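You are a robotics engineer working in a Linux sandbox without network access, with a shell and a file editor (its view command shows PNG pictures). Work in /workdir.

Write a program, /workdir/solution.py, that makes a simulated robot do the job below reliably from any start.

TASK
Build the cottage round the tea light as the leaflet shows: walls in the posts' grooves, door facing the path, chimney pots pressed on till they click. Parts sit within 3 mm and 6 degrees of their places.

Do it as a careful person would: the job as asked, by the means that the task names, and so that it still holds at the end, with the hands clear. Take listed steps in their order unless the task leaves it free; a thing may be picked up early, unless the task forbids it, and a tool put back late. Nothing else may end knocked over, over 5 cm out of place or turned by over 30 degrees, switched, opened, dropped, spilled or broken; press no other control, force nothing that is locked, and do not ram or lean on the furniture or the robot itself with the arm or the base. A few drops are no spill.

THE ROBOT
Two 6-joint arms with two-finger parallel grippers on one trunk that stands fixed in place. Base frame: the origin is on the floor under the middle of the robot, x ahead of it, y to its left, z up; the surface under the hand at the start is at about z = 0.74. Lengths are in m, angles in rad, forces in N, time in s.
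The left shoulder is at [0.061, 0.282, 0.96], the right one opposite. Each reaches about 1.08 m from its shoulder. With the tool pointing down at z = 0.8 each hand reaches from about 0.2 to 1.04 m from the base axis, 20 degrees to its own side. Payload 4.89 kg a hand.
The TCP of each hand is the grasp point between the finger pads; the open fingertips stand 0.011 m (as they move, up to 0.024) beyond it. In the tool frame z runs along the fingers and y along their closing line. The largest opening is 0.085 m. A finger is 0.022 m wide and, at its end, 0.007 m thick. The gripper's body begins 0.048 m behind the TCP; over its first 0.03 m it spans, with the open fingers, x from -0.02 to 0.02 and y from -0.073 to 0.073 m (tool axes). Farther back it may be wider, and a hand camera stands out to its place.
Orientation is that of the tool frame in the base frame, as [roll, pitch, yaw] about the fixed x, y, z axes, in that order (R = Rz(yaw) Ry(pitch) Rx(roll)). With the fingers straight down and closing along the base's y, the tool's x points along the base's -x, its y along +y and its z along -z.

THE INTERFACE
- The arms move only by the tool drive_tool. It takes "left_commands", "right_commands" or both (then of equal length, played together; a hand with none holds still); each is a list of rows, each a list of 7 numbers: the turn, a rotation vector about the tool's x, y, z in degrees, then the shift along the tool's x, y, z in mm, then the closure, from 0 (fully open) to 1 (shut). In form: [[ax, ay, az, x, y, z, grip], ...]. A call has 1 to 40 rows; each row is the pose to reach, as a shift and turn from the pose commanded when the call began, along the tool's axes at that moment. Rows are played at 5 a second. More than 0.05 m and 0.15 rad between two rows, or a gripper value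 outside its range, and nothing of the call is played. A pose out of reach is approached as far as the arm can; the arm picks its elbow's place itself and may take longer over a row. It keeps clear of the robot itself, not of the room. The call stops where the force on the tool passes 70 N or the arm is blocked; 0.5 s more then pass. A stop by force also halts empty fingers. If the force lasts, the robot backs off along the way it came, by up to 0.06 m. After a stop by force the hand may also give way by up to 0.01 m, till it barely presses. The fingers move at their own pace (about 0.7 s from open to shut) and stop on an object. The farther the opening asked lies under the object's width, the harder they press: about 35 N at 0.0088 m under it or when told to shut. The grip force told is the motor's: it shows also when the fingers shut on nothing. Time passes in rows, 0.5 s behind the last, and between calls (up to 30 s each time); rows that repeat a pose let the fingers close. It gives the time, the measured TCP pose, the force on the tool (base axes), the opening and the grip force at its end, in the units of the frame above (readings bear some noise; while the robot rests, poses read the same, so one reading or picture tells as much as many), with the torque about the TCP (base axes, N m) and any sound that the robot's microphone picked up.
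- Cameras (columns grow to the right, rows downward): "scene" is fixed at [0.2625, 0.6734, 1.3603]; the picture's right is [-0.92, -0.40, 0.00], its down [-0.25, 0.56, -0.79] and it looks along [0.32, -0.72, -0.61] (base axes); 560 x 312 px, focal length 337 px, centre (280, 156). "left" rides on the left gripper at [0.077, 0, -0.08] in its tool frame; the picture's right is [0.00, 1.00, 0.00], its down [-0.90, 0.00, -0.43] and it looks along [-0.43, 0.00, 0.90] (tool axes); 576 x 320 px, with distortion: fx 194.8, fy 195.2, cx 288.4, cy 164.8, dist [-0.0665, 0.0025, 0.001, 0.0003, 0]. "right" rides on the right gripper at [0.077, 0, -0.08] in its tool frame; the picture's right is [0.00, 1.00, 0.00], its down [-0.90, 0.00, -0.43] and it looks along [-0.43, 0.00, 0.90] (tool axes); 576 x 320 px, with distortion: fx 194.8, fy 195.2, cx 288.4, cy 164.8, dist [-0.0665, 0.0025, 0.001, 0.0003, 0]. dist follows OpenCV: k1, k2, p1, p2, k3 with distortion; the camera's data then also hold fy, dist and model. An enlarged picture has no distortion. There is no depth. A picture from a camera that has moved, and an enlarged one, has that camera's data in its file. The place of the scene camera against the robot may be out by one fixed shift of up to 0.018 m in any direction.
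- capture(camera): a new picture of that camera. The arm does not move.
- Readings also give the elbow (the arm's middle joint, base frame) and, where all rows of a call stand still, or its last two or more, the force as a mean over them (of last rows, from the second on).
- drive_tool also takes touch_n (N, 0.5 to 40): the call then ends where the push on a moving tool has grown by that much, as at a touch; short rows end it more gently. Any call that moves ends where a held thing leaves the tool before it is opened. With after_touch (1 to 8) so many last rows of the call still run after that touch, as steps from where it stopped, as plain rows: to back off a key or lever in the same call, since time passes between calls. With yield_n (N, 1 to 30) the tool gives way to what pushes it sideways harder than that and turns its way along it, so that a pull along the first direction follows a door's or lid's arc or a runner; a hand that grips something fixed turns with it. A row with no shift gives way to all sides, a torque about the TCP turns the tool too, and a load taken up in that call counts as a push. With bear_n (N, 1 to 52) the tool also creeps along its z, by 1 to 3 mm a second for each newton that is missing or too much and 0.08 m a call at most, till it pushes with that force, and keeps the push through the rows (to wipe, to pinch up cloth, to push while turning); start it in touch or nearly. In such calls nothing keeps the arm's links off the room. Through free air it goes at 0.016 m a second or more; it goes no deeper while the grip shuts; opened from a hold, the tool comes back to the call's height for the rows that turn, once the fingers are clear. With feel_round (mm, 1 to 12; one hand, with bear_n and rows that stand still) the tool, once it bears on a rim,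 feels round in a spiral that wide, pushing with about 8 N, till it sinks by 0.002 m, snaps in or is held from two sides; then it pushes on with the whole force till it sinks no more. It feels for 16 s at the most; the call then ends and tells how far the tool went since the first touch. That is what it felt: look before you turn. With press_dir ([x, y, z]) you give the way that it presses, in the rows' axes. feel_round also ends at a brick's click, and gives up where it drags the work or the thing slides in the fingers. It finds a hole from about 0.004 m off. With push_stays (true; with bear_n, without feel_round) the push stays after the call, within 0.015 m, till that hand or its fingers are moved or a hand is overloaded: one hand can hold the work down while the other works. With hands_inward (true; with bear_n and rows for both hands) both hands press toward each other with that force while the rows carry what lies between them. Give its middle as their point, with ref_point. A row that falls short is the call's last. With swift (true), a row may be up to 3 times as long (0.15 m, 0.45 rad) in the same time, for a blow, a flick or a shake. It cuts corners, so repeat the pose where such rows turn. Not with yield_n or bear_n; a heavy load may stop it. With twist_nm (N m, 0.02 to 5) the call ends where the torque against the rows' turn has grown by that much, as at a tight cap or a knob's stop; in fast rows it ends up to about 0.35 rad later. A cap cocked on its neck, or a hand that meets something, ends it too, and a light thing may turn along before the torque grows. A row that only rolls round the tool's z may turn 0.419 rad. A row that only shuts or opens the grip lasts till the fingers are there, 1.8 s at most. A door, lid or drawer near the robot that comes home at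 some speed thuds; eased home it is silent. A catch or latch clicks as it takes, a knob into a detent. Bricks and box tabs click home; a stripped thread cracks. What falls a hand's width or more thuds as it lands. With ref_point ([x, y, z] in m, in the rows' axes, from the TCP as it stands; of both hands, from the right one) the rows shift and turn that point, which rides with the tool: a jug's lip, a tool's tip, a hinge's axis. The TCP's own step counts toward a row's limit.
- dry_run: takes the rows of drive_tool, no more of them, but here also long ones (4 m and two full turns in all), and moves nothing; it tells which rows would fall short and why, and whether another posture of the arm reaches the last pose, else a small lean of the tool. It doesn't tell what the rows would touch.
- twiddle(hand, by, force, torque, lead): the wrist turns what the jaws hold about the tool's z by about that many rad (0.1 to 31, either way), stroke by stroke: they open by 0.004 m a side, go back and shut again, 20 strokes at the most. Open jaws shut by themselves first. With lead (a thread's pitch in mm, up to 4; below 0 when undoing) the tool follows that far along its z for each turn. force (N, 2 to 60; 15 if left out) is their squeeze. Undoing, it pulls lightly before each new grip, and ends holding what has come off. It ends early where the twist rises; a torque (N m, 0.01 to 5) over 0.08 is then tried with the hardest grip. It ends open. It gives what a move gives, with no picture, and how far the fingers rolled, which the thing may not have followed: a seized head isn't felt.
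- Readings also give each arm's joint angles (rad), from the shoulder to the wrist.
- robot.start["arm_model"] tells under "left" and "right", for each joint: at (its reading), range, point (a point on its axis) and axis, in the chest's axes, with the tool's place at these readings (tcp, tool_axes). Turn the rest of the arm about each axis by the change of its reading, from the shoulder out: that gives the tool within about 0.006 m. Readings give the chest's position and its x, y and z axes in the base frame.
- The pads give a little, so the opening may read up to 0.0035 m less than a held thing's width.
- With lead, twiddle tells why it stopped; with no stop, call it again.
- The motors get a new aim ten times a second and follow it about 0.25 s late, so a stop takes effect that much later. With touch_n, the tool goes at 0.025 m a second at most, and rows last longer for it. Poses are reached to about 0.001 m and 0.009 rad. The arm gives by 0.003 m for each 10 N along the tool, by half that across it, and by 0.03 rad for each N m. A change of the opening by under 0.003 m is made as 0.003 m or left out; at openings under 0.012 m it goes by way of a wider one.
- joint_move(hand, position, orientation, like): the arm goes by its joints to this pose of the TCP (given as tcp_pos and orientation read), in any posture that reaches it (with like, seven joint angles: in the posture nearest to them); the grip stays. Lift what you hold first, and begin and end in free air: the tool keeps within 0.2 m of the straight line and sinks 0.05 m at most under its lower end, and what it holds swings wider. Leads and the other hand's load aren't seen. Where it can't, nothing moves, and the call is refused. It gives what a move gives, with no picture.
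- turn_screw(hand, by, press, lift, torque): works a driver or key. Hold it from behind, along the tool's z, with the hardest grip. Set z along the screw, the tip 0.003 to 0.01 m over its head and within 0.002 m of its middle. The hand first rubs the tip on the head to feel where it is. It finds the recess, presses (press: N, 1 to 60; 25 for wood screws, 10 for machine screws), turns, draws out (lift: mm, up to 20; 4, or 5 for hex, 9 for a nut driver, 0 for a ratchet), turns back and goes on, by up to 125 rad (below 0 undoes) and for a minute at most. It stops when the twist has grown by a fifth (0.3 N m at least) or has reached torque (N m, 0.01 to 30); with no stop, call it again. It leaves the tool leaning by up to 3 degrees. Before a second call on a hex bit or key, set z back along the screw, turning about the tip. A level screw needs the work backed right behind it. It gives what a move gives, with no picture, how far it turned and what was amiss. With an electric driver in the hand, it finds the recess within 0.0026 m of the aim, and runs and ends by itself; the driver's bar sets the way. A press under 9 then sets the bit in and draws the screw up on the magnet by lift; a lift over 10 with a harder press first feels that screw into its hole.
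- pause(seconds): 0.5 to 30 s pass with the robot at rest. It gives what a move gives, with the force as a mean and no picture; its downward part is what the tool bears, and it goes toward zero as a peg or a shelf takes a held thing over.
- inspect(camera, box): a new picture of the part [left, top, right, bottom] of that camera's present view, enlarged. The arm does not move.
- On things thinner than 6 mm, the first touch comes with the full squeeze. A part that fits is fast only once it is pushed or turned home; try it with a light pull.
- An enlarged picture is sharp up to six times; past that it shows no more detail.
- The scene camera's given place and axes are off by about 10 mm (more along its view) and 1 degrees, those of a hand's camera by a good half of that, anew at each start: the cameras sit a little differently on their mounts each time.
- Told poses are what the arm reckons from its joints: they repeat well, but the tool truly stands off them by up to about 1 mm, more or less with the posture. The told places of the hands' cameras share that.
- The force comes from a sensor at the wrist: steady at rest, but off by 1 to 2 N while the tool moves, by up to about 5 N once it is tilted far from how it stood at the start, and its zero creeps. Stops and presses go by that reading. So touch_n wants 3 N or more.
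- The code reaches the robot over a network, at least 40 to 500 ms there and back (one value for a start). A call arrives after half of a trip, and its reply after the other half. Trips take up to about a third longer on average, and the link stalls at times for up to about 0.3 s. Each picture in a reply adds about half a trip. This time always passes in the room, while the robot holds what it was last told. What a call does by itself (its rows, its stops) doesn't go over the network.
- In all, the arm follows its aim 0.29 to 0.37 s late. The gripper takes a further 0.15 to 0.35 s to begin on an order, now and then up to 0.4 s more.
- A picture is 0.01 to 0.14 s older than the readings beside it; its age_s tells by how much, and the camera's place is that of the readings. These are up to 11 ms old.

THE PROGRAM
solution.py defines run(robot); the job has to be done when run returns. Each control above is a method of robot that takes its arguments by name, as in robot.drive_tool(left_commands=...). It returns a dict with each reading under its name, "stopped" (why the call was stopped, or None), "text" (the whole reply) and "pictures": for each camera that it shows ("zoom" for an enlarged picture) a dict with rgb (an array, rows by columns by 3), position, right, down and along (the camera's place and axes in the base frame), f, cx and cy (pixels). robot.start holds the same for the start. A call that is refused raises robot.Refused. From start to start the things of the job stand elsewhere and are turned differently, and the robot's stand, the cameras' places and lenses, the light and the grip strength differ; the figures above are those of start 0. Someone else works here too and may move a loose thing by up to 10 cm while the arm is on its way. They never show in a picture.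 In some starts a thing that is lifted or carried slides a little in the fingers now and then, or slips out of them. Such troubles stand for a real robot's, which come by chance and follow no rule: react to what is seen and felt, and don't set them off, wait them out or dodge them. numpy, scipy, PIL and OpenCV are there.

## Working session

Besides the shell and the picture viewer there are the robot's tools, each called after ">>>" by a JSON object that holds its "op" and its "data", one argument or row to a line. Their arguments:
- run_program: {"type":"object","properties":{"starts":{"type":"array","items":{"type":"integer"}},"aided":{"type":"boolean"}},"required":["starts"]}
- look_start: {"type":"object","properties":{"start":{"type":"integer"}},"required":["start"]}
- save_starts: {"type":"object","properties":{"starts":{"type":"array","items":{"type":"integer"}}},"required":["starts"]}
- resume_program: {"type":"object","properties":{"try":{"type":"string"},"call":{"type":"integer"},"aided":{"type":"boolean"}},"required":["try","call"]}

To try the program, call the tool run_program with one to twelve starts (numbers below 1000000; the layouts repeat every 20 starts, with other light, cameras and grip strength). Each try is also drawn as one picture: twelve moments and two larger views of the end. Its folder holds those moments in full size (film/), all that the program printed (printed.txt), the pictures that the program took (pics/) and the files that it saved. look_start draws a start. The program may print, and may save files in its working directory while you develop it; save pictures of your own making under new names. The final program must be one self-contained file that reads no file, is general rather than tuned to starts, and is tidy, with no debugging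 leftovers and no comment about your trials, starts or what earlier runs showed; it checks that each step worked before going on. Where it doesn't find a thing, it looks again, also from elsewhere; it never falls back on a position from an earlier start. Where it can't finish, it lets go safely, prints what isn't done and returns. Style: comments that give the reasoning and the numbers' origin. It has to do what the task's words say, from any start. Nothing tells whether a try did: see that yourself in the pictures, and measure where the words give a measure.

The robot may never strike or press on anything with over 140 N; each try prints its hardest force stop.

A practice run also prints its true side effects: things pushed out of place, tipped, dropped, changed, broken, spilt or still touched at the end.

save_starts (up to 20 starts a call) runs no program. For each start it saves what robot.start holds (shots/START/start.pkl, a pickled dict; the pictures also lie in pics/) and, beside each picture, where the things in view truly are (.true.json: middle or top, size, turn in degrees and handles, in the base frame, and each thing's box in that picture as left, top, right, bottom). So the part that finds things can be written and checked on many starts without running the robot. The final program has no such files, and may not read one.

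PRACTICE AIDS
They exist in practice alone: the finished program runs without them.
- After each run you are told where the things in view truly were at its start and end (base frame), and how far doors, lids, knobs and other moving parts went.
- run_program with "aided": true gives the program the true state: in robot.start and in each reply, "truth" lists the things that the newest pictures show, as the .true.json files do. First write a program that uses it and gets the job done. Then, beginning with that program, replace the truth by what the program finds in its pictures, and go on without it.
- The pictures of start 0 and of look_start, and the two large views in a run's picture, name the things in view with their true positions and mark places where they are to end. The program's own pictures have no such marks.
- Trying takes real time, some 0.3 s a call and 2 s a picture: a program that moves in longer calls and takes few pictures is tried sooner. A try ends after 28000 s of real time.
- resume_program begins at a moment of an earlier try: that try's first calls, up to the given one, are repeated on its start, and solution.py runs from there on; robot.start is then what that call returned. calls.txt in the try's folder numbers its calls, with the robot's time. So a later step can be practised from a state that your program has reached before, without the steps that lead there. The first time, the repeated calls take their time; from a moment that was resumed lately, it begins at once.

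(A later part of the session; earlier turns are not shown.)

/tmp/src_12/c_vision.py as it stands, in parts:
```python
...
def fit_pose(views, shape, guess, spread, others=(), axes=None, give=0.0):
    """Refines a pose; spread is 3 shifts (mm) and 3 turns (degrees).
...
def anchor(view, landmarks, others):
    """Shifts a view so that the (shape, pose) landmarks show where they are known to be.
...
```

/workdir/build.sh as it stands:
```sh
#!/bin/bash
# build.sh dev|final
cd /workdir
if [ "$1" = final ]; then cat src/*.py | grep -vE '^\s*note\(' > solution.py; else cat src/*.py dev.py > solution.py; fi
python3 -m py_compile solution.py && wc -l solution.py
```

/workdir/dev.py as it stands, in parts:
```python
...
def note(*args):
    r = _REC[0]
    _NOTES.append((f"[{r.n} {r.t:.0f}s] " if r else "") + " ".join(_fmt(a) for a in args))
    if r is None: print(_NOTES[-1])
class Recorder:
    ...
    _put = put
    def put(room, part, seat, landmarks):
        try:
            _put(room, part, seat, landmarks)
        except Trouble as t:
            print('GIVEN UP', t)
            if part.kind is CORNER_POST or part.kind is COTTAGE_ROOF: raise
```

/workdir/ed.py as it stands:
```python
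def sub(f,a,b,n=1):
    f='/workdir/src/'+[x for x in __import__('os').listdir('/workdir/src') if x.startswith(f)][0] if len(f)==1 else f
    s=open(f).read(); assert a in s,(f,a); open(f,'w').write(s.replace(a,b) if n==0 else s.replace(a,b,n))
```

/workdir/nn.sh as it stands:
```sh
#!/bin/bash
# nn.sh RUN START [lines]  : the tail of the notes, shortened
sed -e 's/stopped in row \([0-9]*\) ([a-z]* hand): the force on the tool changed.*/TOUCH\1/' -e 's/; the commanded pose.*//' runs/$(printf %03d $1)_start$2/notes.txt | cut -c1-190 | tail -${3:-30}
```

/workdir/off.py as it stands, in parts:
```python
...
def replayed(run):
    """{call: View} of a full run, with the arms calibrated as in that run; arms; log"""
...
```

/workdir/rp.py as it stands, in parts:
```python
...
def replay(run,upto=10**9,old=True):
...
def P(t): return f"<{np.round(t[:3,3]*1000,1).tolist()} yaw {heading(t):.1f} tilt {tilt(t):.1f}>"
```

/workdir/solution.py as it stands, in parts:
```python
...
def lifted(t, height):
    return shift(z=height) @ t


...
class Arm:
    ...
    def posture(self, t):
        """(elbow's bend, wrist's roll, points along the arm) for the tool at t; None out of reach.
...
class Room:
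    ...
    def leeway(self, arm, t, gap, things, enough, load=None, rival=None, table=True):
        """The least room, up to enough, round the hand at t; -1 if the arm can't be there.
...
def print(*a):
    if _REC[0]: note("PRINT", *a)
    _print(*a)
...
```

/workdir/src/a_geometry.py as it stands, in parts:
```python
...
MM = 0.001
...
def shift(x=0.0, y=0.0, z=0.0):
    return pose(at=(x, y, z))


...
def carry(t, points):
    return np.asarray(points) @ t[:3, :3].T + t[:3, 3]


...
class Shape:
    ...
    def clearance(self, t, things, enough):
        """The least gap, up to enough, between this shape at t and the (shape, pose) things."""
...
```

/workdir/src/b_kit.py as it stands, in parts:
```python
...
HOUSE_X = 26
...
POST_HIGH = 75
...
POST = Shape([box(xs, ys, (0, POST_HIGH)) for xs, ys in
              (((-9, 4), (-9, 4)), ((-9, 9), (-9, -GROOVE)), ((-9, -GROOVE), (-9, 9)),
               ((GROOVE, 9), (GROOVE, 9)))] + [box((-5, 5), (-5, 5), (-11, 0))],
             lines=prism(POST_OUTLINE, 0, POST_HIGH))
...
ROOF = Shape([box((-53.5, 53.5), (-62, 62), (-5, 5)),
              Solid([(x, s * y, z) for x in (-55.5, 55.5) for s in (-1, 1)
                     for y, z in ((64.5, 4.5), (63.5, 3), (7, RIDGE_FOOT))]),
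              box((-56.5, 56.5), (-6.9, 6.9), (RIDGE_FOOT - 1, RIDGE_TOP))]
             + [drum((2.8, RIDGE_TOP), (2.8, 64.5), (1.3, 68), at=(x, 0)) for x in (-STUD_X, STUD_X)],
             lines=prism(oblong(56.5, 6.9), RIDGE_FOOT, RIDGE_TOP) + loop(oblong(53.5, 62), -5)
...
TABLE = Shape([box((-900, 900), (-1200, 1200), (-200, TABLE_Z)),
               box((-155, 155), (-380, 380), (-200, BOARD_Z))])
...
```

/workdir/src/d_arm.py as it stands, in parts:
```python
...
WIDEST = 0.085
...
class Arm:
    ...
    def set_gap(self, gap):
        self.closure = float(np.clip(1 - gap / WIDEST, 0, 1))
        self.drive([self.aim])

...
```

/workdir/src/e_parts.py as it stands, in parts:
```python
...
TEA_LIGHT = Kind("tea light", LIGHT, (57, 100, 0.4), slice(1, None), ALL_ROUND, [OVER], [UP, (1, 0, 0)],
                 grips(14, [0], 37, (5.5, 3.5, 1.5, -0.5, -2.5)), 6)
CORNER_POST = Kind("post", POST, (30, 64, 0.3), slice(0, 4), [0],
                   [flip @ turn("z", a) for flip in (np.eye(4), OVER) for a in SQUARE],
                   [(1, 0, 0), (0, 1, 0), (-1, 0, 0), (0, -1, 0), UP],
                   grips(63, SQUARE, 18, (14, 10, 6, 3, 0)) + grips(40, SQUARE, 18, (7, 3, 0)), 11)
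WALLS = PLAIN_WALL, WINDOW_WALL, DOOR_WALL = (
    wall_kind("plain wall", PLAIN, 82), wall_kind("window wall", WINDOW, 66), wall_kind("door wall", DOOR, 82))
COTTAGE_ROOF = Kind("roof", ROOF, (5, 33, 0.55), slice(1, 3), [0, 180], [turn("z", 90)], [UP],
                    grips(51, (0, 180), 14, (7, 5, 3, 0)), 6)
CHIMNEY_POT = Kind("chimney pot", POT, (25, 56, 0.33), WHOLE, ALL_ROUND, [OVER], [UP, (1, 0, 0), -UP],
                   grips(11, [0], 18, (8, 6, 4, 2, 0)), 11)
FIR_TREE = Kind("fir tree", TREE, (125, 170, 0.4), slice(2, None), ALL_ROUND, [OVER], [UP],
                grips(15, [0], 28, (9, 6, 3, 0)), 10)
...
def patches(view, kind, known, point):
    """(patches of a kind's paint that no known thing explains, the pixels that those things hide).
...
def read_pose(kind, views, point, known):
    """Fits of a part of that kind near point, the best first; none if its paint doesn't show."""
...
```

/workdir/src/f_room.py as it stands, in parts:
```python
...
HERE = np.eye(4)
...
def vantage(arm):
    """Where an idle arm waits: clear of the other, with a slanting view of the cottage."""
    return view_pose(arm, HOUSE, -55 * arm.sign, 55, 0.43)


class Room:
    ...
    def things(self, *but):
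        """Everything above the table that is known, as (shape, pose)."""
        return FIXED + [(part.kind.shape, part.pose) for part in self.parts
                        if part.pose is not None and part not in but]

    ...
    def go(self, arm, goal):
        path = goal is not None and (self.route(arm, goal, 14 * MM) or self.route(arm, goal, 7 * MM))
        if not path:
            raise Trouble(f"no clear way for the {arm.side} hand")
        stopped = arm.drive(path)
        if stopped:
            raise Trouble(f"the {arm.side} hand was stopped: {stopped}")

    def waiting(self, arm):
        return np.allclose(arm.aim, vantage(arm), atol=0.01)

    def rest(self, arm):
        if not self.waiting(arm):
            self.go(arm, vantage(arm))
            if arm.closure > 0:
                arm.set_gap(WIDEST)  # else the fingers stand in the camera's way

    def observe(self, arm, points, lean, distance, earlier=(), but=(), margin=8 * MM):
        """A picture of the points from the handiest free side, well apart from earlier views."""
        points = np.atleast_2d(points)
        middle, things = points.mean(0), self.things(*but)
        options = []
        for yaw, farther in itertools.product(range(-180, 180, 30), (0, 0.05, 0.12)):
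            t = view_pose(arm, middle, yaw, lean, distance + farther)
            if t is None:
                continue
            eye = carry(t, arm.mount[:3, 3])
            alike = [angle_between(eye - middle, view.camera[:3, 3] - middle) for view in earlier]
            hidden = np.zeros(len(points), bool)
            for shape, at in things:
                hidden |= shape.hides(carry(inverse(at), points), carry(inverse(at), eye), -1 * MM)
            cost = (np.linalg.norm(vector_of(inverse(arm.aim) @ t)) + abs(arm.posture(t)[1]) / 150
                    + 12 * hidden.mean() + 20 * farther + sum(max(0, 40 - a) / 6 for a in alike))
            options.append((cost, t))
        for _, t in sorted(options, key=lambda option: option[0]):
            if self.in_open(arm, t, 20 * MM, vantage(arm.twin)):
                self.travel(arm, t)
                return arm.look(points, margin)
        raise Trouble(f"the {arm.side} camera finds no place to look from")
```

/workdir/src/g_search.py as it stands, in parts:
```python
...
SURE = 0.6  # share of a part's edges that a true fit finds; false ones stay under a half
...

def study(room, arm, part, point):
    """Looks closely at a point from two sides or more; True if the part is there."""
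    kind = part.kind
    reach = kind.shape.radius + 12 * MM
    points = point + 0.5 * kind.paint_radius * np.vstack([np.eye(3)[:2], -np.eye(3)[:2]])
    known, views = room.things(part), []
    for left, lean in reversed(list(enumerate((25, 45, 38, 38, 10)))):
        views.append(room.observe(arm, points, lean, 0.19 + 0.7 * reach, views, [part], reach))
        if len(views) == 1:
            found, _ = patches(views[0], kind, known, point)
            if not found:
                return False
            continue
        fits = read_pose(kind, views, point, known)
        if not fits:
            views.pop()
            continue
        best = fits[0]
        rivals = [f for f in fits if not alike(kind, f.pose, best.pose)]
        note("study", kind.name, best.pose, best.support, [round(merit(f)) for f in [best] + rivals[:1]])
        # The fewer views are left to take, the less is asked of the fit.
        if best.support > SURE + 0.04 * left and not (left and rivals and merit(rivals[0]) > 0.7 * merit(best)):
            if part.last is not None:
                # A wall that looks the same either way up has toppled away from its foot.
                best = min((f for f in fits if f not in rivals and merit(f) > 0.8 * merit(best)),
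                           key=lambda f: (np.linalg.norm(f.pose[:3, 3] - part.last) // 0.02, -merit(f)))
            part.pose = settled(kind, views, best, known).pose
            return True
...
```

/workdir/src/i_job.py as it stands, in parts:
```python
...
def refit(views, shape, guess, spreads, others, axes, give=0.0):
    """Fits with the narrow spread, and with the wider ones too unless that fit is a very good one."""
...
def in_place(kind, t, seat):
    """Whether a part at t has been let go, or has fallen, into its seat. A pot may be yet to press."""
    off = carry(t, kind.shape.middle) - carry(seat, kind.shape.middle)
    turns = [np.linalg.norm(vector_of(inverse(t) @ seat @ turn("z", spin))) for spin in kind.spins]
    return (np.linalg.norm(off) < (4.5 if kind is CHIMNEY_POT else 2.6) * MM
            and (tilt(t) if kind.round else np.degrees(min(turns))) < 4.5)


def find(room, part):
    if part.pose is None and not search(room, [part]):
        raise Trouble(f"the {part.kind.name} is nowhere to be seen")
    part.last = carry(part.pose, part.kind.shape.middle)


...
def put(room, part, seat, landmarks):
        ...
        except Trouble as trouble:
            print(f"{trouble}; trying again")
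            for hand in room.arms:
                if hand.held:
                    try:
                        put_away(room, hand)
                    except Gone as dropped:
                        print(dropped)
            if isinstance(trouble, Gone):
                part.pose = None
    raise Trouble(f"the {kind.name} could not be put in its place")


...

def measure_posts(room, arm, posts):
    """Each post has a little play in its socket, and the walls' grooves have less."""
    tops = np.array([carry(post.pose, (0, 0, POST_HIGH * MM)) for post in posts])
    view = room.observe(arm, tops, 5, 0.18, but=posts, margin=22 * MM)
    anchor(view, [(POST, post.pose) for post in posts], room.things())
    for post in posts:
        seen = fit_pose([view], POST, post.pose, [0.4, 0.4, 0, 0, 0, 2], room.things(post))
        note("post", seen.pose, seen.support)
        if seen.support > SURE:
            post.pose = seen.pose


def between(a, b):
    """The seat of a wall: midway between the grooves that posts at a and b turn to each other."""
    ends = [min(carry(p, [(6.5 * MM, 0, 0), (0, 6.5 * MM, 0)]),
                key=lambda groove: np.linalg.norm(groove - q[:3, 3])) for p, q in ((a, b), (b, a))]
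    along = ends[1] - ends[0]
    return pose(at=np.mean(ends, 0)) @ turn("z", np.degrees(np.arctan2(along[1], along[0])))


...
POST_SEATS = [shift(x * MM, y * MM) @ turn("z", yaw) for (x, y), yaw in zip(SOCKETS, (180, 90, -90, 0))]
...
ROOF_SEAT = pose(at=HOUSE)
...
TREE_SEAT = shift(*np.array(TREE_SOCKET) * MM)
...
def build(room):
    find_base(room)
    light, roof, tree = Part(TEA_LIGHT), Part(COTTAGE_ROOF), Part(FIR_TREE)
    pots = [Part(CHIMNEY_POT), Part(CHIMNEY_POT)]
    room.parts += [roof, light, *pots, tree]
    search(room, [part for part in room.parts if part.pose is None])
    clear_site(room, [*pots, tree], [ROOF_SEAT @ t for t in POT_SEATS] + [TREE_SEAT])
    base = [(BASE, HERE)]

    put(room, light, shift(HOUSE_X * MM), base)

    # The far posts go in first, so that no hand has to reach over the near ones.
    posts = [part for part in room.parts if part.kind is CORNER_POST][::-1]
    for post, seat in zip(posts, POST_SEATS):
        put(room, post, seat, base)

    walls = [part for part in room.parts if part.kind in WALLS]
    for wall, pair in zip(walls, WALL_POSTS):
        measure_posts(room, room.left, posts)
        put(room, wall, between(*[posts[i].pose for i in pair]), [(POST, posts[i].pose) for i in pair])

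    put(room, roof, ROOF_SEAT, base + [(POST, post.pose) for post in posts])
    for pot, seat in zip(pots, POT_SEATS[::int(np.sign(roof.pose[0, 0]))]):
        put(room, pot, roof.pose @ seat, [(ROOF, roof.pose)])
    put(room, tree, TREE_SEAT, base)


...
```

View /tmp/m.png

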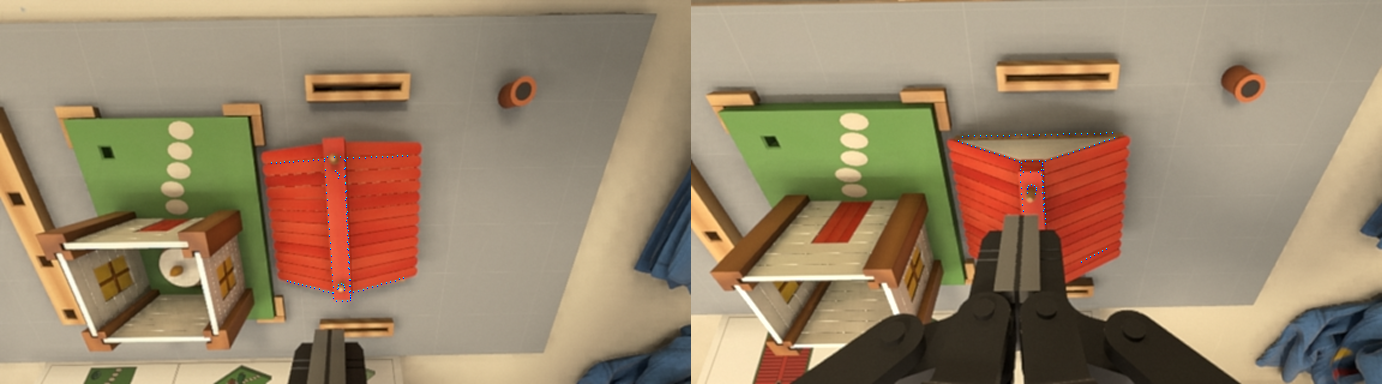

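```bash
cd /workdir && python3 - <<'E'
from ed import sub
sub('f','''        if not self.waiting(arm):
            self.go(arm, vantage(arm))
            if arm.closure > 0:
                arm.set_gap(WIDEST)  # else the fingers stand in the camera's way
''','''        if not self.waiting(arm):
            self.go(arm, vantage(arm))
            if arm.closure > 0 and not arm.held:
                arm.set_gap(WIDEST)  # else the fingers stand in the camera's way
''')
sub('f','sum(max(0, 40 - a) / 6 for a in alike))','sum(max(0, 50 - a) / 5 for a in alike))')
sub('g','''def study(room, arm, part, point):''','''def supported(kind, t, known):
    """Whether a part can rest so: it touches something, and is not sunk into the table."""
    table = [(TABLE, HERE)]
    return (kind.shape.clearance(t, table, 0.0) > -2.5 * MM
            and kind.shape.clearance(t, table + known, 3 * MM) < 3 * MM)


def study(room, arm, part, point):''')
sub('g','''        fits = read_pose(kind, views, point, known)
        if not fits:
            views.pop()
            continue
''','''        fits = read_pose(kind, views, point, known)
        if not fits:
            views.pop()
        fits = [f for f in fits if supported(kind, f.pose, known)]
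        if not fits:
            continue
''')
sub('i','''def put(room, part, seat, landmarks):
    """Gets a part into its seat, finding it anew whenever it has moved or fallen."""
    kind, tried, arm = part.kind, [], None
    clicks = sum(a.clicks for a in room.arms)
    for _ in range(9):
        if part.pose is None:
            find(room, part)
        try:
            if not in_place(kind, part.pose, seat):
                find(room, part)
''','''def put(room, part, locate):
    """Gets a part into its seat, finding it anew whenever it has moved or fallen.

    locate() gives the seat and the landmarks round it.
    """
    kind, tried, arm = part.kind, [], None
    clicks = sum(a.clicks for a in room.arms)
    for _ in range(9):
        find(room, part)
        try:
            seat, landmarks = locate()
            if not in_place(kind, part.pose, seat):
''')
sub('i','''            if isinstance(trouble, Gone):
                part.pose = None
    raise''','''                room.rest(hand)
            if isinstance(trouble, Gone):
                part.pose = None
    raise''')
sub('i','''def measure_posts(room, arm, posts):
    """Each post has a little play in its socket, and the walls' grooves have less."""
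    tops = np.array([carry(post.pose, (0, 0, POST_HIGH * MM)) for post in posts])
    view = room.observe(arm, tops, 5, 0.18, but=posts, margin=22 * MM)
    anchor(view, [(POST, post.pose) for post in posts], room.things())
    for post in posts:
        seen = fit_pose([view], POST, post.pose, [0.4, 0.4, 0, 0, 0, 2], room.things(post))
        note("post", seen.pose, seen.support)
        if seen.support > SURE:
            post.pose = seen.pose


''','''def wall_seat(room, posts, pair):
    """A wall's seat and landmarks. The posts have more play than the grooves, so they are measured."""
    for post, seat in zip(posts, POST_SEATS):
        post.pose = seat
    tops = np.array([carry(seat, (0, 0, POST_HIGH * MM)) for seat in POST_SEATS])
    views = []
    for lean in (5, 15, 15):
        views.append(room.observe(room.left, tops, lean, 0.18, views, posts, 22 * MM))
        anchor(views[-1], [(POST, post.pose) for post in posts], room.things())
        fits = [refit(views[-1:], POST, seat, [(d, d, 0, 0, 0, 2) for d in (0.6, 1.2)], room.things(post), None)
                for post, seat in zip(posts, POST_SEATS)]
        for post, seen in zip(posts, fits):
            note("post", seen.pose, seen.support)
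            post.pose = seen.pose if seen.support > SURE else post.pose
        if all(fits[i].support > SURE for i in pair):
            break
    return between(*[posts[i].pose for i in pair]), [(POST, posts[i].pose) for i in pair]


''')
sub('i','put(room, light, shift(HOUSE_X * MM), base)','put(room, light, lambda: (shift(HOUSE_X * MM), base))')
sub('i','put(room, post, seat, base)','put(room, post, lambda: (seat, base))')
sub('i','''        measure_posts(room, room.left, posts)
        put(room, wall, between(*[posts[i].pose for i in pair]), [(POST, posts[i].pose) for i in pair])
''','''        put(room, wall, lambda: wall_seat(room, posts, pair))
''')
sub('i','put(room, roof, ROOF_SEAT, base + [(POST, post.pose) for post in posts])','put(room, roof, lambda: (ROOF_SEAT, base + [(POST, post.pose) for post in posts]))')
sub('i','put(room, pot, roof.pose @ seat, [(ROOF, roof.pose)])','put(room, pot, lambda: (roof.pose @ seat, [(ROOF, roof.pose)]))')
sub('i','put(room, tree, TREE_SEAT, base)','put(room, tree, lambda: (TREE_SEAT, base))')
sub('/workdir/dev.py','''    def put(room, part, seat, landmarks):
        try:
            _put(room, part, seat, landmarks)''','''    def put(room, part, locate):
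        try:
            _put(room, part, locate)''')
E
echo "DROPS={'tea light':.8,'post':.5,'plain wall':.8,'window wall':.6,'door wall':.8,'roof':.8,'chimney pot':.6,'fir tree':.8}" > drops.cfg; ./build.sh dev
```

```text
2119 solution.py
```

>>> {"op": "run_program", "data": {
  "starts": [13,14,15],
  "aided": true
}}

```text
start 13: the program ran to its end; ended at 1652 s after 756 calls; force stops 0; side effects: none; picture: runs/015_start13/film.png
truly, at the start (base frame, m): battery tea light middle [0.544, -0.039, 0.758], turned 116.0 degrees; grooved corner post middle [0.63, -0.08, 0.796], turned -90.0 degrees; grooved corner post middle [0.688, -0.08, 0.796], turned 0.0 degrees; grooved corner post middle [0.746, -0.08, 0.796], turned -180.0 degrees; grooved corner post middle [0.804, -0.08, 0.796], turned -90.0 degrees; plain wall middle [0.765, 0.218, 0.788], turned -90.0 degrees; window wall middle [0.61, 0.218, 0.788], turned -90.0 degrees; window wall middle [0.83, 0.218, 0.788], turned -90.0 degrees; door wall middle [0.685, 0.218, 0.788], turned -90.0 degrees; cottage roof middle [0.732, 0.37, 0.787], turned 137.0 degrees; fir tree middle [0.623, -0.181, 0.786], turned 7.0 degrees; chimney pot middle [0.595, -0.062, 0.762], turned -42.0 degrees; chimney pot middle [0.53, -0.153, 0.749], turned 62.0 degrees; cottage base middle [0.72, 0.06, 0.761], turned -90.0 degrees; cottage project board middle [0.72, 0.06, 0.751], turned -90.0 degrees; red plug middle [0.596, -0.469, 0.747], turned -1.0 degrees
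truly, at the end (base frame, m): battery tea light middle [0.745, 0.06, 0.784], turned 116.0 degrees; grooved corner post middle [0.708, 0.014, 0.799], turned 0.0 degrees; grooved corner post middle [0.708, 0.107, 0.799], turned -90.0 degrees; grooved corner post middle [0.783, 0.014, 0.799], turned 90.0 degrees; grooved corner post middle [0.784, 0.106, 0.799], turned -180.0 degrees; plain wall middle [0.784, 0.06, 0.803], turned -90.0 degrees; window wall middle [0.746, 0.014, 0.803], turned 179.0 degrees; window wall middle [0.746, 0.107, 0.803], turned 179.0 degrees; door wall middle [0.708, 0.061, 0.803], turned 90.0 degrees; cottage roof middle [0.746, 0.06, 0.871], turned 90.0 degrees; fir tree middle [0.646, 0.013, 0.777], turned -17.0 degrees; chimney pot middle [0.702, 0.06, 0.909], turned -46.0 degrees; chimney pot middle [0.79, 0.059, 0.909], turned 45.0 degrees; cottage base middle [0.72, 0.06, 0.761], turned -90.0 degrees; cottage project board middle [0.72, 0.06, 0.751], turned -90.0 degrees; folded blue t-shirt middle [0.68, 0.6, 0.771], turned -89.0 degrees
the tea light slipped out of the fingers; trying again
the left camera finds no place to look from; looking elsewhere
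GIVEN UP the tea light is nowhere to be seen
the post slipped out of the fingers; trying again
the post slipped out of the fingers; trying again
the post slipped out of the fingers; trying again
the window wall slipped out of the fingers; trying again
the window wall has moved; trying again
the window wall slipped out of the fingers; trying again
the door wall slipped out of the fingers; trying again
the roof slipped out of the fingers; trying again
the chimney pot slipped out of the fingers; trying again
the chimney pot slipped out of the fingers; trying again
the fir tree slipped out of the fingers; trying again
the fir tree lies where the hands can't take it; trying again
the fir tree lies where the hands can't take it; trying again
the fir tree lies where the hands can't take it; trying again
the fir tree lies where the hands can't take it; trying again
the fir tree lies where the hands can't take it; trying again
the fir tree lies where the hands can't take it; trying again
the fir tree lies where the hands can't take it; trying again
the fir tree lies where the hands can't take it; trying again
GIVEN UP the fir tree could not be put in its place
The cottage is built.
calls 756 t 1652 cpu 256

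start 14: the program ran to its end; ended at 560 s after 258 calls; force stops 0; side effects: none; picture: runs/015_start14/film.png
truly, at the start (base frame, m): battery tea light middle [0.546, -0.483, 0.765], turned 169.0 degrees; grooved corner post middle [0.58, -0.23, 0.796], turned -90.0 degrees; grooved corner post middle [0.638, -0.23, 0.796], turned 0.0 degrees; grooved corner post middle [0.696, -0.23, 0.796], turned -180.0 degrees; grooved corner post middle [0.754, -0.23, 0.796], turned -90.0 degrees; plain wall middle [0.715, 0.068, 0.788], turned -90.0 degrees; window wall middle [0.56, 0.068, 0.788], turned -90.0 degrees; window wall middle [0.78, 0.068, 0.788], turned -90.0 degrees; door wall middle [0.635, 0.068, 0.788], turned -90.0 degrees; cottage roof middle [0.593, 0.238, 0.787], turned 8.0 degrees; fir tree middle [0.649, -0.332, 0.786], turned -104.0 degrees; chimney pot middle [0.47, -0.377, 0.751], turned -131.0 degrees; chimney pot middle [0.602, -0.5, 0.751], turned 72.0 degrees; red plug middle [0.546, -0.619, 0.747], turned -1.0 degrees; blue plug middle [0.606, -0.629, 0.747], turned -1.0 degrees; black plug middle [0.576, -0.694, 0.747], turned -1.0 degrees
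truly, at the end (base frame, m): battery tea light middle [0.695, -0.089, 0.784], turned -146.0 degrees; grooved corner post middle [0.58, -0.23, 0.796], turned -89.0 degrees; grooved corner post middle [0.657, -0.044, 0.799], turned -90.0 degrees; grooved corner post middle [0.733, -0.135, 0.799], turned 90.0 degrees; grooved corner post middle [0.733, -0.044, 0.799], turned -180.0 degrees; plain wall middle [0.715, 0.068, 0.788], turned -90.0 degrees; window wall middle [0.56, 0.068, 0.788], turned -90.0 degrees; window wall middle [0.78, 0.068, 0.788], turned -90.0 degrees; door wall middle [0.635, 0.068, 0.788], turned -90.0 degrees; cottage roof middle [0.593, 0.238, 0.787], turned 8.0 degrees; fir tree middle [0.649, -0.332, 0.786], turned -104.0 degrees; chimney pot middle [0.47, -0.377, 0.751], turned -131.0 degrees; chimney pot middle [0.602, -0.5, 0.751], turned 72.0 degrees; cottage base middle [0.669, -0.09, 0.761], turned -90.0 degrees; cottage project board middle [0.67, -0.09, 0.751], turned -90.0 degrees; folded blue t-shirt middle [0.63, 0.451, 0.771], turned -89.0 degrees
the post slipped out of the fingers; trying again
the post slipped out of the fingers; trying again
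the post does not seem to sit in its place; trying again
the post slipped out of the fingers; trying again
GIVEN UP the post is nowhere to be seen
Not finished: the post is nowhere to be seen. Not in place: plain wall, window wall, window wall, door wall, post, roof, chimney pot, chimney pot, fir tree.
calls 258 t 560 cpu 123

start 15: the program ran to its end; ended at 473 s after 230 calls; force stops 0; side effects: none; picture: runs/015_start15/film.png
truly, at the start (base frame, m): battery tea light middle [0.5, -0.371, 0.764], turned -73.0 degrees; grooved corner post middle [0.58, -0.18, 0.796], turned -90.0 degrees; grooved corner post middle [0.638, -0.18, 0.796], turned 0.0 degrees; grooved corner post middle [0.696, -0.18, 0.796], turned -180.0 degrees; grooved corner post middle [0.754, -0.18, 0.796], turned -90.0 degrees; plain wall middle [0.715, 0.118, 0.788], turned -90.0 degrees; window wall middle [0.56, 0.118, 0.788], turned -90.0 degrees; window wall middle [0.78, 0.118, 0.788], turned -90.0 degrees; door wall middle [0.635, 0.118, 0.788], turned -90.0 degrees; cottage roof middle [0.646, 0.257, 0.787], turned 142.0 degrees; fir tree middle [0.795, -0.347, 0.786], turned 2.0 degrees; chimney pot middle [0.653, -0.277, 0.762], turned 99.0 degrees; chimney pot middle [0.764, -0.301, 0.762], turned -19.0 degrees; blue plug middle [0.606, -0.579, 0.747], turned -1.0 degrees; red plug middle [0.546, -0.569, 0.747], turned -1.0 degrees; black plug middle [0.576, -0.644, 0.747], turned -1.0 degrees
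truly, at the end (base frame, m): battery tea light middle [0.695, -0.04, 0.784], turned -53.0 degrees; grooved corner post middle [0.657, -0.086, 0.799], turned 0.0 degrees; grooved corner post middle [0.657, 0.007, 0.799], turned -90.0 degrees; grooved corner post middle [0.733, -0.085, 0.799], turned 90.0 degrees; grooved corner post middle [0.733, 0.007, 0.799], turned -180.0 degrees; plain wall middle [0.715, 0.118, 0.788], turned -90.0 degrees; window wall middle [0.56, 0.118, 0.788], turned -90.0 degrees; window wall middle [0.78, 0.118, 0.788], turned -90.0 degrees; door wall middle [0.635, 0.118, 0.788], turned -90.0 degrees; cottage roof middle [0.646, 0.257, 0.787], turned 142.0 degrees; fir tree middle [0.795, -0.347, 0.786], turned 2.0 degrees; chimney pot middle [0.653, -0.277, 0.762], turned 99.0 degrees; chimney pot middle [0.764, -0.301, 0.762], turned -19.0 degrees; cottage base middle [0.669, -0.04, 0.761], turned -90.0 degrees; cottage project board middle [0.67, -0.04, 0.751], turned -90.0 degrees; cottage leaflet middle [0.921, -0.04, 0.873], turned -90.0 degrees
the post slipped out of the fingers; trying again
the post slipped out of the fingers; trying again
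no clear way for the right hand; trying again
GIVEN UP no clear way for the right hand
no clear way for the right hand; trying again
GIVEN UP no clear way for the right hand
no clear way for the right hand; trying again
GIVEN UP no clear way for the right hand
no clear way for the right hand; trying again
GIVEN UP no clear way for the right hand
no clear way for the right hand; trying again
GIVEN UP no clear way for the right hand
Not finished: no clear way for the right hand. Not in place: plain wall, window wall, window wall, door wall, roof, chimney pot, chimney pot, fir tree.
The right hand could not be drawn back: no clear way for the right hand.
calls 230 t 473 cpu 93
```

```bash
cd /workdir; cat > rec.sh <<'E'
#!/bin/bash
# rec.sh RUN START : the recovery story
./nn.sh $1 $2 2000 | grep -E "DROP|PRINT|study|stage|shove|grasp|touched|HEARD t|Error|line " | cut -c1-${3:-135}
E
chmod +x rec.sh; ./rec.sh 15 13
```

```text
[35 64s] study tea light <[-176.2, -98.8, -26.4] yaw 0.3 tilt 0.4> 0.78 [65, -113]
[39 74s] study chimney pot <[-180.6, -218.3, -16.7] yaw 61.8 tilt 90.1> 0.73 [58, -2]
[43 83s] study chimney pot <[-125.2, -121.7, -14.6] yaw -24.3 tilt 0.4> 0.85 [93, -19]
[47 92s] study fir tree <[-96.6, -241.1, -5.0] yaw 168.1 tilt 0.6> 0.93 [36, -77]
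[56 112s] study roof <[12.0, 310.2, -9.1] yaw 47.3 tilt 0.1> 0.89 [113]
[56 112s] grasp tea light right 9.6m 59.0m 0.0m [-0.0, 0.0, 15.32] [0.0, 0.0, 15.0]
[65 135s] INJECTED DROP tea light 9
[66 139s] PRINT the tea light slipped out of the fingers; trying again
[104 218s] study tea light <[-507.2, -0.5, -7.7] yaw 129.2 tilt 89.7> 0.17 [-44, -92]
[109 233s] study tea light <[-516.6, -39.4, -7.8] yaw 179.5 tilt 89.1> 0.15 [-114, -119]
[118 253s] study tea light <[-506.5, -136.5, -8.1] yaw -179.9 tilt 89.6> 0.22 [-73, -83]
[130 281s] study tea light <[-522.7, 13.8, -7.7] yaw -10.0 tilt 90.0> 0.51 [-5, -24]
[133 293s] study tea light <[-497.4, 35.3, -7.7] yaw 129.3 tilt 89.2> 0.13 [-119, -132]
[148 321s] study tea light <[-429.0, 310.4, -7.4] yaw 135.3 tilt 90.4> 55.7m [-126, -133]
[150 327s] study tea light <[-439.3, 372.3, -7.1] yaw -89.1 tilt 90.2> 0.11 [-159, -173]
[152 333s] PRINT the left camera finds no place to look from; looking elsewhere
[152 333s] PRINT GIVEN UP the tea light is nowhere to be seen
[152 333s] grasp post right 1.32 40.0m 0.0m [11.03, -10.97, 89.87] [-0.0, -14.0, -0.0]
[161 354s] INJECTED DROP post 7
[162 358s] PRINT the post slipped out of the fingers; trying again
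[170 373s] study post <[85.7, 8.4, 8.2] yaw 168.7 tilt 89.9> 0.78 [105, 104]
[173 387s] study post <[70.6, -65.2, 8.1] yaw -145.4 tilt 89.7> 0.80 [187, 186]
[175 398s] study post <[70.5, -65.3, 8.4] yaw -84.9 tilt 89.9> 0.83 [270, 266]
[177 411s] study post <[70.5, -65.3, 8.5] yaw -37.6 tilt 89.9> 0.84 [338, 335]
[177 411s] grasp post left 9.36 40.0m 0.0m [-25.57, 30.81, 76.43] [-0.0, -53.0, -0.0]
[199 460s] grasp post right 0.64 40.0m 0.0m [0.0, 0.0, 89.94] [0.0, 0.0, -0.0]m
[208 479s] INJECTED DROP post 7
[209 482s] PRINT the post slipped out of the fingers; trying again
[217 497s] study post <[34.1, -100.2, -5.0] yaw 132.6 tilt 0.8> 0.77 [81, 42]
[217 497s] grasp post right 0.15 40.0m 0.0m [0.0, -0.0, 42.22] [0.0, 0.0, -0.0]m
[239 533s] grasp post right 0.66 40.0m 0.0m [0.0, 0.0, 90.36] [0.0, 0.0, 0.0]
[246 547s] INJECTED DROP post 0
[247 548s] PRINT the post slipped out of the fingers; trying again
[265 590s] study post <[-32.1, -139.6, -3.3] yaw -0.2 tilt 0.0> 0.88 [132, 119]
[272 610s] study post <[-32.1, -139.6, -3.4] yaw -0.6 tilt 0.1> 0.84 [188, 170]
[272 610s] grasp post right 1.01 40.0m 0.0m [0.0, 0.0, -0.6] [0.0, 0.0, -90.0]
[295 653s] grasp post right 0.60 40.0m 0.0m [0.0, 0.0, -0.27] [0.0, 0.0, 90.0]
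[321 695s] grasp plain wall left 0.54 26.0m 0.0m [0.07, -0.07, -90.0] [-0.0, -0.0, -90.49]
[341 727s] grasp window wall left 0.79 26.0m 0.0m [-0.31, 0.31, -90.01] [0.0, 0.0, -0.05]
[348 740s] INJECTED DROP window wall 11
[349 744s] HEARD thud
[349 744s] PRINT the window wall slipped out of the fingers; trying again
[363 773s] study window wall <[-94.4, -12.0, -15.1] yaw 89.6 tilt 4.4> 0.28 [-68, -83]
[365 780s] study window wall <[-81.8, 1.9, -6.7] yaw 75.3 tilt 0.3> 0.25 [-136, -179]
[371 795s] study window wall <[-40.0, 21.2, 73.9] yaw -22.2 tilt 179.9> 0.92 [131, 31]
[373 801s] stage window wall left 27.64 72.0m <[80.0, -203.0, -13.0] yaw 0.0 tilt 90.0>
[393 855s] study window wall <[79.3, -276.8, -13.3] yaw -0.1 tilt 89.5> 0.89 [120, 0]
[396 864s] grasp window wall right 11.75 85.0m 28.0m [-35.16, 35.19, 84.88] [35.15, -35.19, 84.87]
[400 874s] PRINT the window wall has moved; trying again
[407 890s] study window wall <[25.8, -235.6, -12.9] yaw 5.3 tilt 89.7> 0.90 [126, 3]
[410 900s] grasp window wall right 14.62 85.0m 34.0m [-21.99, 20.06, 93.39] [49.36, -49.42, 79.76]
[433 940s] grasp window wall left 0.77 26.0m 0.0m [0.24, -0.24, -89.92] [0.0, 0.0, -0.21]
[440 953s] INJECTED DROP window wall 5
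[441 956s] PRINT the window wall slipped out of the fingers; trying again
[453 982s] study window wall <[79.2, 127.1, -0.7] yaw 107.7 tilt 89.9> 0.97 [156, 59]
[455 986s] stage window wall left 18.07 85.0m <[80.0, -277.0, -13.0] yaw -0.0 tilt 90.0>
[474 1036s] study window wall <[79.3, -203.0, -12.7] yaw -179.2 tilt 90.5> 0.89 [123, -5]
[477 1046s] grasp window wall right 12.21 85.0m 28.0m [34.87, 35.36, -84.18] [35.1, -35.22, 84.74]
[505 1097s] grasp door wall left 0.58 26.0m 0.0m [0.27, -0.27, -90.0] [-0.0, -0.0, -90.4]
[512 1111s] INJECTED DROP door wall 8
[513 1115s] PRINT the door wall slipped out of the fingers; trying again
[514 1118s] HEARD thud
[528 1146s] study door wall <[-52.8, 21.0, 1.4] yaw 108.5 tilt 89.1> 0.32 [-72, -81]
[531 1158s] study door wall <[-49.4, 7.3, 4.4] yaw -91.7 tilt 93.4> 0.35 [-103, -128]
[538 1178s] study door wall <[-107.5, 9.5, -0.4] yaw 88.3 tilt 86.3> 0.43 [-42, -75]
[540 1184s] study door wall <[-107.6, 9.4, 2.9] yaw 88.3 tilt 92.0> 0.40 [-78, -115]
[546 1199s] study door wall <[-107.1, 9.7, -0.2] yaw 88.1 tilt 87.0> 0.43 [-40, -58]
[549 1210s] study door wall <[-62.8, 8.1, 13.4] yaw 88.2 tilt 110.7> 0.92 [196, 123]
[551 1216s] grasp door wall left 17.97 85.0m 34.0m [-71.35, -0.06, 163.09] [-0.23, -63.5, -0.37]
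[575 1255s] grasp roof left 0.21 36.0m 0.0m [0.0, -0.0, 47.35] [0.0, 0.0, -0.0]m
[582 1269s] INJECTED DROP roof 9
[583 1274s] PRINT the roof slipped out of the fingers; trying again
[591 1289s] study roof <[34.4, -25.7, 13.7] yaw 86.1 tilt 11.6> 0.43 [-32, -54]
[593 1295s] study roof <[26.8, -7.2, 77.6] yaw -0.6 tilt 3.9> 0.87 [134, -75]
[593 1295s] grasp roof left 0.86 36.0m 0.0m [3.85, -0.0, -0.65] [0.0, 0.0, 0.0]
[615 1332s] grasp chimney pot right 9.36 40.0m 0.0m [-13.13, -51.88, -26.34] [24.16, 31.49, -72.2]
[623 1352s] INJECTED DROP chimney pot 3
[624 1354s] PRINT the chimney pot slipped out of the fingers; trying again
[632 1372s] study chimney pot <[-168.2, -201.8, -17.1] yaw -10.9 tilt 89.2> 0.67 [38, -19]
[635 1383s] study chimney pot <[-168.2, -201.9, -16.9] yaw -11.0 tilt 89.5> 0.65 [47, -27]
[637 1390s] study chimney pot <[-168.2, -201.9, -17.1] yaw 76.4 tilt 89.6> 0.70 [97, -41]
[637 1390s] grasp chimney pot right 10.14 40.0m 0.0m [-75.8, 7.38, 152.04] [19.35, -33.51, 57.84]
[660 1436s] grasp chimney pot right 0.99 40.0m 0.0m [0.0, 0.0, 5.65] [0.0, 0.0, 15.02]
[667 1451s] INJECTED DROP chimney pot 2
[668 1453s] PRINT the chimney pot slipped out of the fingers; trying again
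[678 1474s] study chimney pot <[-89.0, -116.1, 5.8] yaw -73.0 tilt 179.2> 0.71 [45, -35]
[681 1487s] study chimney pot <[-89.0, -116.1, 5.8] yaw 54.5 tilt 179.4> 0.69 [61, -52]
[681 1487s] stage chimney pot right 19.74 40.0m <[10.0, -250.8, -5.9] yaw 26.6 tilt 90.0>
[700 1538s] study chimney pot <[9.1, -249.7, -5.9] yaw -90.9 tilt 88.4> 0.66 [36, -2]
[703 1550s] study chimney pot <[9.2, -249.8, -6.1] yaw -1.0 tilt 89.8> 0.72 [78, -26]
[703 1550s] grasp chimney pot right 9.87 40.0m 0.0m [-28.65, 29.15, 85.63] [27.68, -47.93, 55.52]
[739 1611s] grasp fir tree right 0.64 50.0m 0.0m [2.21, -13.88, 18.01] [1.83, -13.92, 14.93]
[746 1627s] INJECTED DROP fir tree 3
[747 1629s] PRINT the fir tree slipped out of the fingers; trying again
[755 1643s] study fir tree <[-78.9, -70.6, 17.3] yaw -11.3 tilt 106.3> 0.75 [49, -25]
[755 1643s] PRINT the fir tree lies where the hands can't take it; trying again
[756 1652s] PRINT the fir tree lies where the hands can't take it; trying again
[756 1652s] PRINT the fir tree lies where the hands can't take it; trying again
[756 1652s] PRINT the fir tree lies where the hands can't take it; trying again
[756 1652s] PRINT the fir tree lies where the hands can't take it; trying again
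[756 1652s] PRINT the fir tree lies where the hands can't take it; trying again
[756 1652s] PRINT the fir tree lies where the hands can't take it; trying again
[756 1652s] PRINT the fir tree lies where the hands can't take it; trying again
[756 1652s] PRINT GIVEN UP the fir tree could not be put in its place
[756 1652s] PRINT The cottage is built.
```

```bash
cd /workdir && ./rec.sh 15 14 | tail -32; echo; ./rec.sh 15 15 | tail -36
```

```text
[39 71s] study chimney pot <[-69.8, -410.1, -25.5] yaw -0.1 tilt 0.3> 0.84 [85, -15]
[43 80s] study chimney pot <[-201.2, -286.8, -25.9] yaw -1.0 tilt 0.3> 0.83 [85, -16]
[47 89s] study fir tree <[-22.0, -242.4, -4.6] yaw 1.0 tilt 1.0> 0.91 [34, -86]
[56 106s] study roof <[-75.4, 328.0, -9.6] yaw 98.1 tilt 0.3> 0.83 [96]
[56 106s] grasp tea light right 1.70 59.0m 0.0m [12.91, 13.01, -88.87] [-5.5, -13.27, -44.77]
[75 143s] grasp post right 0.73 40.0m 0.0m [0.0, 0.0, 90.49] [0.0, 0.0, -0.0]m
[82 157s] INJECTED DROP post 6
[83 160s] PRINT the post slipped out of the fingers; trying again
[91 175s] study post <[47.9, -89.2, 6.5] yaw 51.5 tilt 88.7> 0.88 [74, 67]
[94 188s] study post <[48.3, -89.9, 8.5] yaw 51.2 tilt 89.7> 0.82 [109, 100]
[96 198s] study post <[48.2, -89.9, 8.6] yaw 51.2 tilt 90.0> 0.79 [142, 130]
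[98 210s] study post <[48.2, -89.8, 8.9] yaw 51.2 tilt 90.1> 0.80 [181, 171]
[98 210s] grasp post left 11.18 29.0m 0.0m [-15.21, -43.23, -36.73] [-35.18, 35.18, 84.92]
[118 252s] grasp post right 0.71 40.0m 0.0m [0.0, 0.0, 89.92] [0.0, 0.0, -0.0]m
[128 272s] INJECTED DROP post 10
[129 276s] PRINT the post slipped out of the fingers; trying again
[137 291s] study post <[26.8, -75.2, 6.1] yaw -125.1 tilt 88.9> 0.85 [131, 129]
[140 305s] study post <[26.2, -76.9, 8.8] yaw -91.0 tilt 89.7> 0.79 [160, 156]
[142 316s] study post <[-29.2, -26.2, 8.8] yaw -125.8 tilt 90.2> 0.76 [198, 196]
[144 330s] study post <[26.1, -76.7, 8.8] yaw -118.3 tilt 89.9> 0.78 [273, 270]
[144 330s] grasp post right 9.56 40.0m 0.0m [-16.53, -42.91, -39.91] [-35.18, 35.18, 84.92]
[165 373s] PRINT the post does not seem to sit in its place; trying again
[173 390s] study post <[63.1, -46.8, 72.3] yaw -179.8 tilt 178.4> 0.73 [33, 31]
[176 404s] study post <[62.7, -46.5, -0.1] yaw 90.5 tilt 0.1> 0.84 [118, 109]
[178 414s] study post <[62.6, -46.6, -0.3] yaw 90.5 tilt 0.1> 0.85 [221, 213]
[180 428s] study post <[62.8, -46.6, -0.5] yaw 90.6 tilt 0.0> 0.84 [288, 279]
[180 428s] grasp post right 0.72 40.0m 0.0m [0.0, 0.0, 90.44] [0.0, 0.0, 0.0]
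[202 470s] grasp post right 0.65 40.0m 0.0m [0.0, 0.0, -0.06] [0.0, 0.0, 90.0]
[209 481s] INJECTED DROP post 0
[210 482s] PRINT the post slipped out of the fingers; trying again
[257 557s] PRINT GIVEN UP the post is nowhere to be seen
[257 557s] PRINT Not finished: the post is nowhere to be seen. Not in place: plain wall, window wall, window wall, door wall, post, roo

[45 85s] study chimney pot <[95.4, -260.1, -14.3] yaw -2.5 tilt 0.6> 0.82 [83, -19]
[49 94s] study fir tree <[126.3, -306.6, -4.2] yaw 0.6 tilt 0.9> 0.92 [35, -64]
[56 110s] study roof <[-24.2, 297.1, -9.2] yaw 52.5 tilt 0.4> 0.82 [94]
[56 110s] grasp tea light right 1.02 59.0m 0.0m [0.1, -12.44, 0.92] [-1.83, 13.92, 14.93]
[77 147s] grasp post right 0.70 40.0m 0.0m [0.0, 0.0, 90.38] [0.0, 0.0, -0.0]m
[84 161s] INJECTED DROP post 1
[85 163s] PRINT the post slipped out of the fingers; trying again
[103 196s] study post <[83.8, -139.7, -2.7] yaw -89.2 tilt 0.2> 0.82 [90, 79]
[105 205s] study post <[84.0, -140.1, 72.4] yaw 0.7 tilt 179.3> 0.83 [154, 143]
[108 222s] study post <[84.0, -139.2, -2.5] yaw -89.4 tilt 0.7> 0.82 [233, 217]
[110 235s] study post <[84.3, -139.3, -2.7] yaw -89.3 tilt 0.6> 0.82 [295, 278]
[110 235s] grasp post right 0.94 40.0m 0.0m [-0.0, 0.0, 0.67] [-0.0, -0.0, -90.0]
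[132 278s] grasp post right 0.68 40.0m 0.0m [0.0, 0.0, 89.91] [0.0, 0.0, -0.0]m
[154 313s] grasp post right 0.70 40.0m 0.0m [0.0, 0.0, 90.42] [0.0, 0.0, 0.0]
[183 353s] grasp post right 0.62 40.0m 0.0m [0.0, 0.0, -0.23] [0.0, 0.0, 90.0]
[190 365s] INJECTED DROP post 8
[191 368s] PRINT the post slipped out of the fingers; trying again
[199 384s] study post <[-40.3, -195.2, -6.4] yaw -99.0 tilt 89.7> 0.89 [149, 148]
[202 398s] study post <[-110.8, -169.7, -6.0] yaw 70.1 tilt 90.2> 0.87 [238, 235]
[204 409s] study post <[-110.9, -169.7, -6.4] yaw 70.1 tilt 90.2> 0.87 [346, 337]
[206 423s] study post <[-110.9, -169.7, -6.4] yaw 70.1 tilt 90.1> 0.87 [424, 411]
[206 423s] grasp post right 10.28 29.0m 0.0m [9.2, 52.45, -18.45] [-28.97, -28.97, -86.58]
[211 444s] touched 1.5m [1.19, 2.21, 2.9]
[229 469s] PRINT no clear way for the right hand; trying again
[229 469s] PRINT GIVEN UP no clear way for the right hand
[229 469s] PRINT no clear way for the right hand; trying again
[229 469s] PRINT GIVEN UP no clear way for the right hand
[229 469s] PRINT no clear way for the right hand; trying again
[229 469s] PRINT GIVEN UP no clear way for the right hand
[229 469s] PRINT no clear way for the right hand; trying again
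[229 469s] PRINT GIVEN UP no clear way for the right hand
[229 469s] grasp roof left 0.31 36.0m 0.0m [-0.0, -0.0, 52.4] [0.0, 0.0, -0.0]m
[230 473s] PRINT no clear way for the right hand; trying again
[230 473s] PRINT GIVEN UP no clear way for the right hand
[230 473s] PRINT Not finished: no clear way for the right hand. Not in place: plain wall, window wall, window wall, door wall, roof, ch
[230 473s] PRINT The right hand could not be drawn back: no clear way for the right hand.
```

```bash
cd /workdir && for d in runs/014* runs/015*; do echo $d $(stat -c %y $d/solution.py | cut -c12-19) $(stat -c %y $d/notes.txt | cut -c12-19) $(stat -c %y $d/film.png | cut -c12-19); done; ./nn.sh 15 15 32 | head -20; cat > v3.py <<'E'
from rp import *
room,fr,ns=replay('15_15',229)
print(fr.keys())
arm=room.right; print(P(arm.aim),arm.gap,arm.posture(arm.aim) and arm.posture(arm.aim)[:2], arm.held)
print(room.leeway(arm,arm.aim,arm.gap,room.things(),0.02))
for h in (0.015,0.03,0.05,0.075,0.1,0.135): 
    t=lifted(arm.aim,h); print(h,room.leeway(arm,t,arm.gap,room.things(),0.02),arm.posture(t) and arm.posture(t)[:2])
print(P(room.left.aim), room.waiting(room.left))
E
python3 v3.py
```

```text
runs/014_start10 07:39:14 07:56:18 00:00:00
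runs/014_start11 07:39:14 07:53:11 00:00:00
runs/014_start7 07:39:14 07:52:13 00:00:00
runs/014_start8 07:39:14 08:01:33 00:00:00
runs/015_start13 08:07:31 08:47:49 00:00:00
runs/015_start14 08:07:29 08:20:26 00:00:00
runs/015_start15 08:07:30 08:18:57 00:00:00
[191 368s] PRINT the post slipped out of the fingers; trying again
[199 384s] study post <[-40.3, -195.2, -6.4] yaw -99.0 tilt 89.7> 0.89 [149, 148]
[202 398s] study post <[-110.8, -169.7, -6.0] yaw 70.1 tilt 90.2> 0.87 [238, 235]
[204 409s] study post <[-110.9, -169.7, -6.4] yaw 70.1 tilt 90.2> 0.87 [346, 337]
[206 423s] study post <[-110.9, -169.7, -6.4] yaw 70.1 tilt 90.1> 0.87 [424, 411]
[206 423s] grasp post right 10.28 29.0m 0.0m [9.2, 52.45, -18.45] [-28.97, -28.97, -86.58]
[209 441s] last look post [0.17, 0.15, 0.64, 6.65, 4.05, -1.38]m 0.82
[211 444s] touched 1.5m [1.19, 2.21, 2.9]
[213 447s] gripped 17.9m 18.0m [2.22, 0.27, -1.29]m [1.79, 1.81, 1.8]
[217 455s] anchor [0.51, -0.44, -0.13]m 0.93
[217 455s] anchor [1.3, 0.27, 0.64]m 0.93
[217 455s] in hand [0.72, 0.07, -0.79]m [-0.1, 2.29, 0.2] 0.73 [0.29, 0.03, 0.23]m
[222 461s] lined up [0.2, 0.38, 1.49]m [-0.26, -0.33, 0.02]
[223 463s] sink 7.0m 8.0m [-0.9, -0.7, 1.0] [0.23, -0.13, 0.11] None
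[224 464s] sink 4.0m 4.1m [-1.39, -1.51, 1.1] [0.31, -0.2, 0.16] None
[225 466s] sink -3.0m 1.2m [-0.89, -1.8, 1.8] [0.24, -0.17, 0.11] TOUCH7
[229 469s] anchor [0.85, 0.49, 0.36]m 0.92
[229 469s] anchor [1.42, 0.11, 0.66]m 0.94
[229 469s] sits post [0.05, -1.36, -0.24]m [0.78, 0.24, -0.21] 0.80
[229 469s] PRINT no clear way for the right hand; trying again
the post slipped out of the fingers; trying again
the post slipped out of the fingers; trying again
no clear way for the right hand; trying again
stopped at 229 Trouble('no clear way for the right hand')
dict_keys(['replay', 'build', 'put', 'rest', 'go'])
<[-13.1, -27.4, 104.7] yaw 89.6 tilt 140.3> 0.0283 (np.float64(1.1222434013482945), np.float64(127.9506283237281)) None
-1.0
0.015 -1.0 (np.float64(1.1080835365613253), np.float64(127.9506283237281))
0.03 0.02 (np.float64(1.0923021198136114), np.float64(127.9506283237281))
0.05 0.02 (np.float64(1.0686611991048056), np.float64(127.9506283237281))
0.075 0.02 (np.float64(1.0347469381894019), np.float64(127.9506283237281))
0.1 0.02 (np.float64(0.9956705504043183), np.float64(127.9506283237281))
0.135 0.02 (np.float64(0.9313909225589218), np.float64(127.9506283237281))
<[-116.3, 203.0, 281.7] yaw 125.0 tilt 155.0> True
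```

```bash
cd /workdir && cat > v4.py <<'E'
from rp import *
import sys
run,upto,kind=sys.argv[1],int(sys.argv[2]),sys.argv[3]
room,fr,ns=replay(run,upto)
V,arms,log=replayed(run)
part=fr['put']['part']; K=[k for k in (TEA_LIGHT,CORNER_POST,*WALLS,COTTAGE_ROOF,CHIMNEY_POT,FIR_TREE) if k.name==part.kind.name][0]
ims=[]
for c in [c for c in V if upto<c<=int(kind)][:9]:
    v=V[c]; known=[(globals()[[n for n in ns if ns[n] is s][0]],t) for s,t in room.things(part)]
    found,hidden=patches(v,K,known,part.last*(1,1,0))
    im=v.rgb.copy(); im[hidden]*=0.6
    for m in found:
        im[m&~ndimage.binary_erosion(m,iterations=2)]=(255,0,255)
    im=np.ascontiguousarray(im.astype(np.uint8)); cv2.putText(im,str(c),(5,20),0,0.7,(0,255,255),2); ims.append(im)
while len(ims)%3: ims.append(ims[0]*0)
cv2.imwrite('/tmp/m.png',cv2.resize(np.vstack([np.hstack(ims[i:i+3]) for i in range(0,len(ims),3)]),None,fx=.8,fy=.8,interpolation=cv2.INTER_AREA)[...,::-1])
E
python3 v4.py 15_13 517 549
```

```text
the tea light slipped out of the fingers; trying again
the left camera finds no place to look from; looking elsewhere
stopped at 152 Trouble('the tea light is nowhere to be seen')
```

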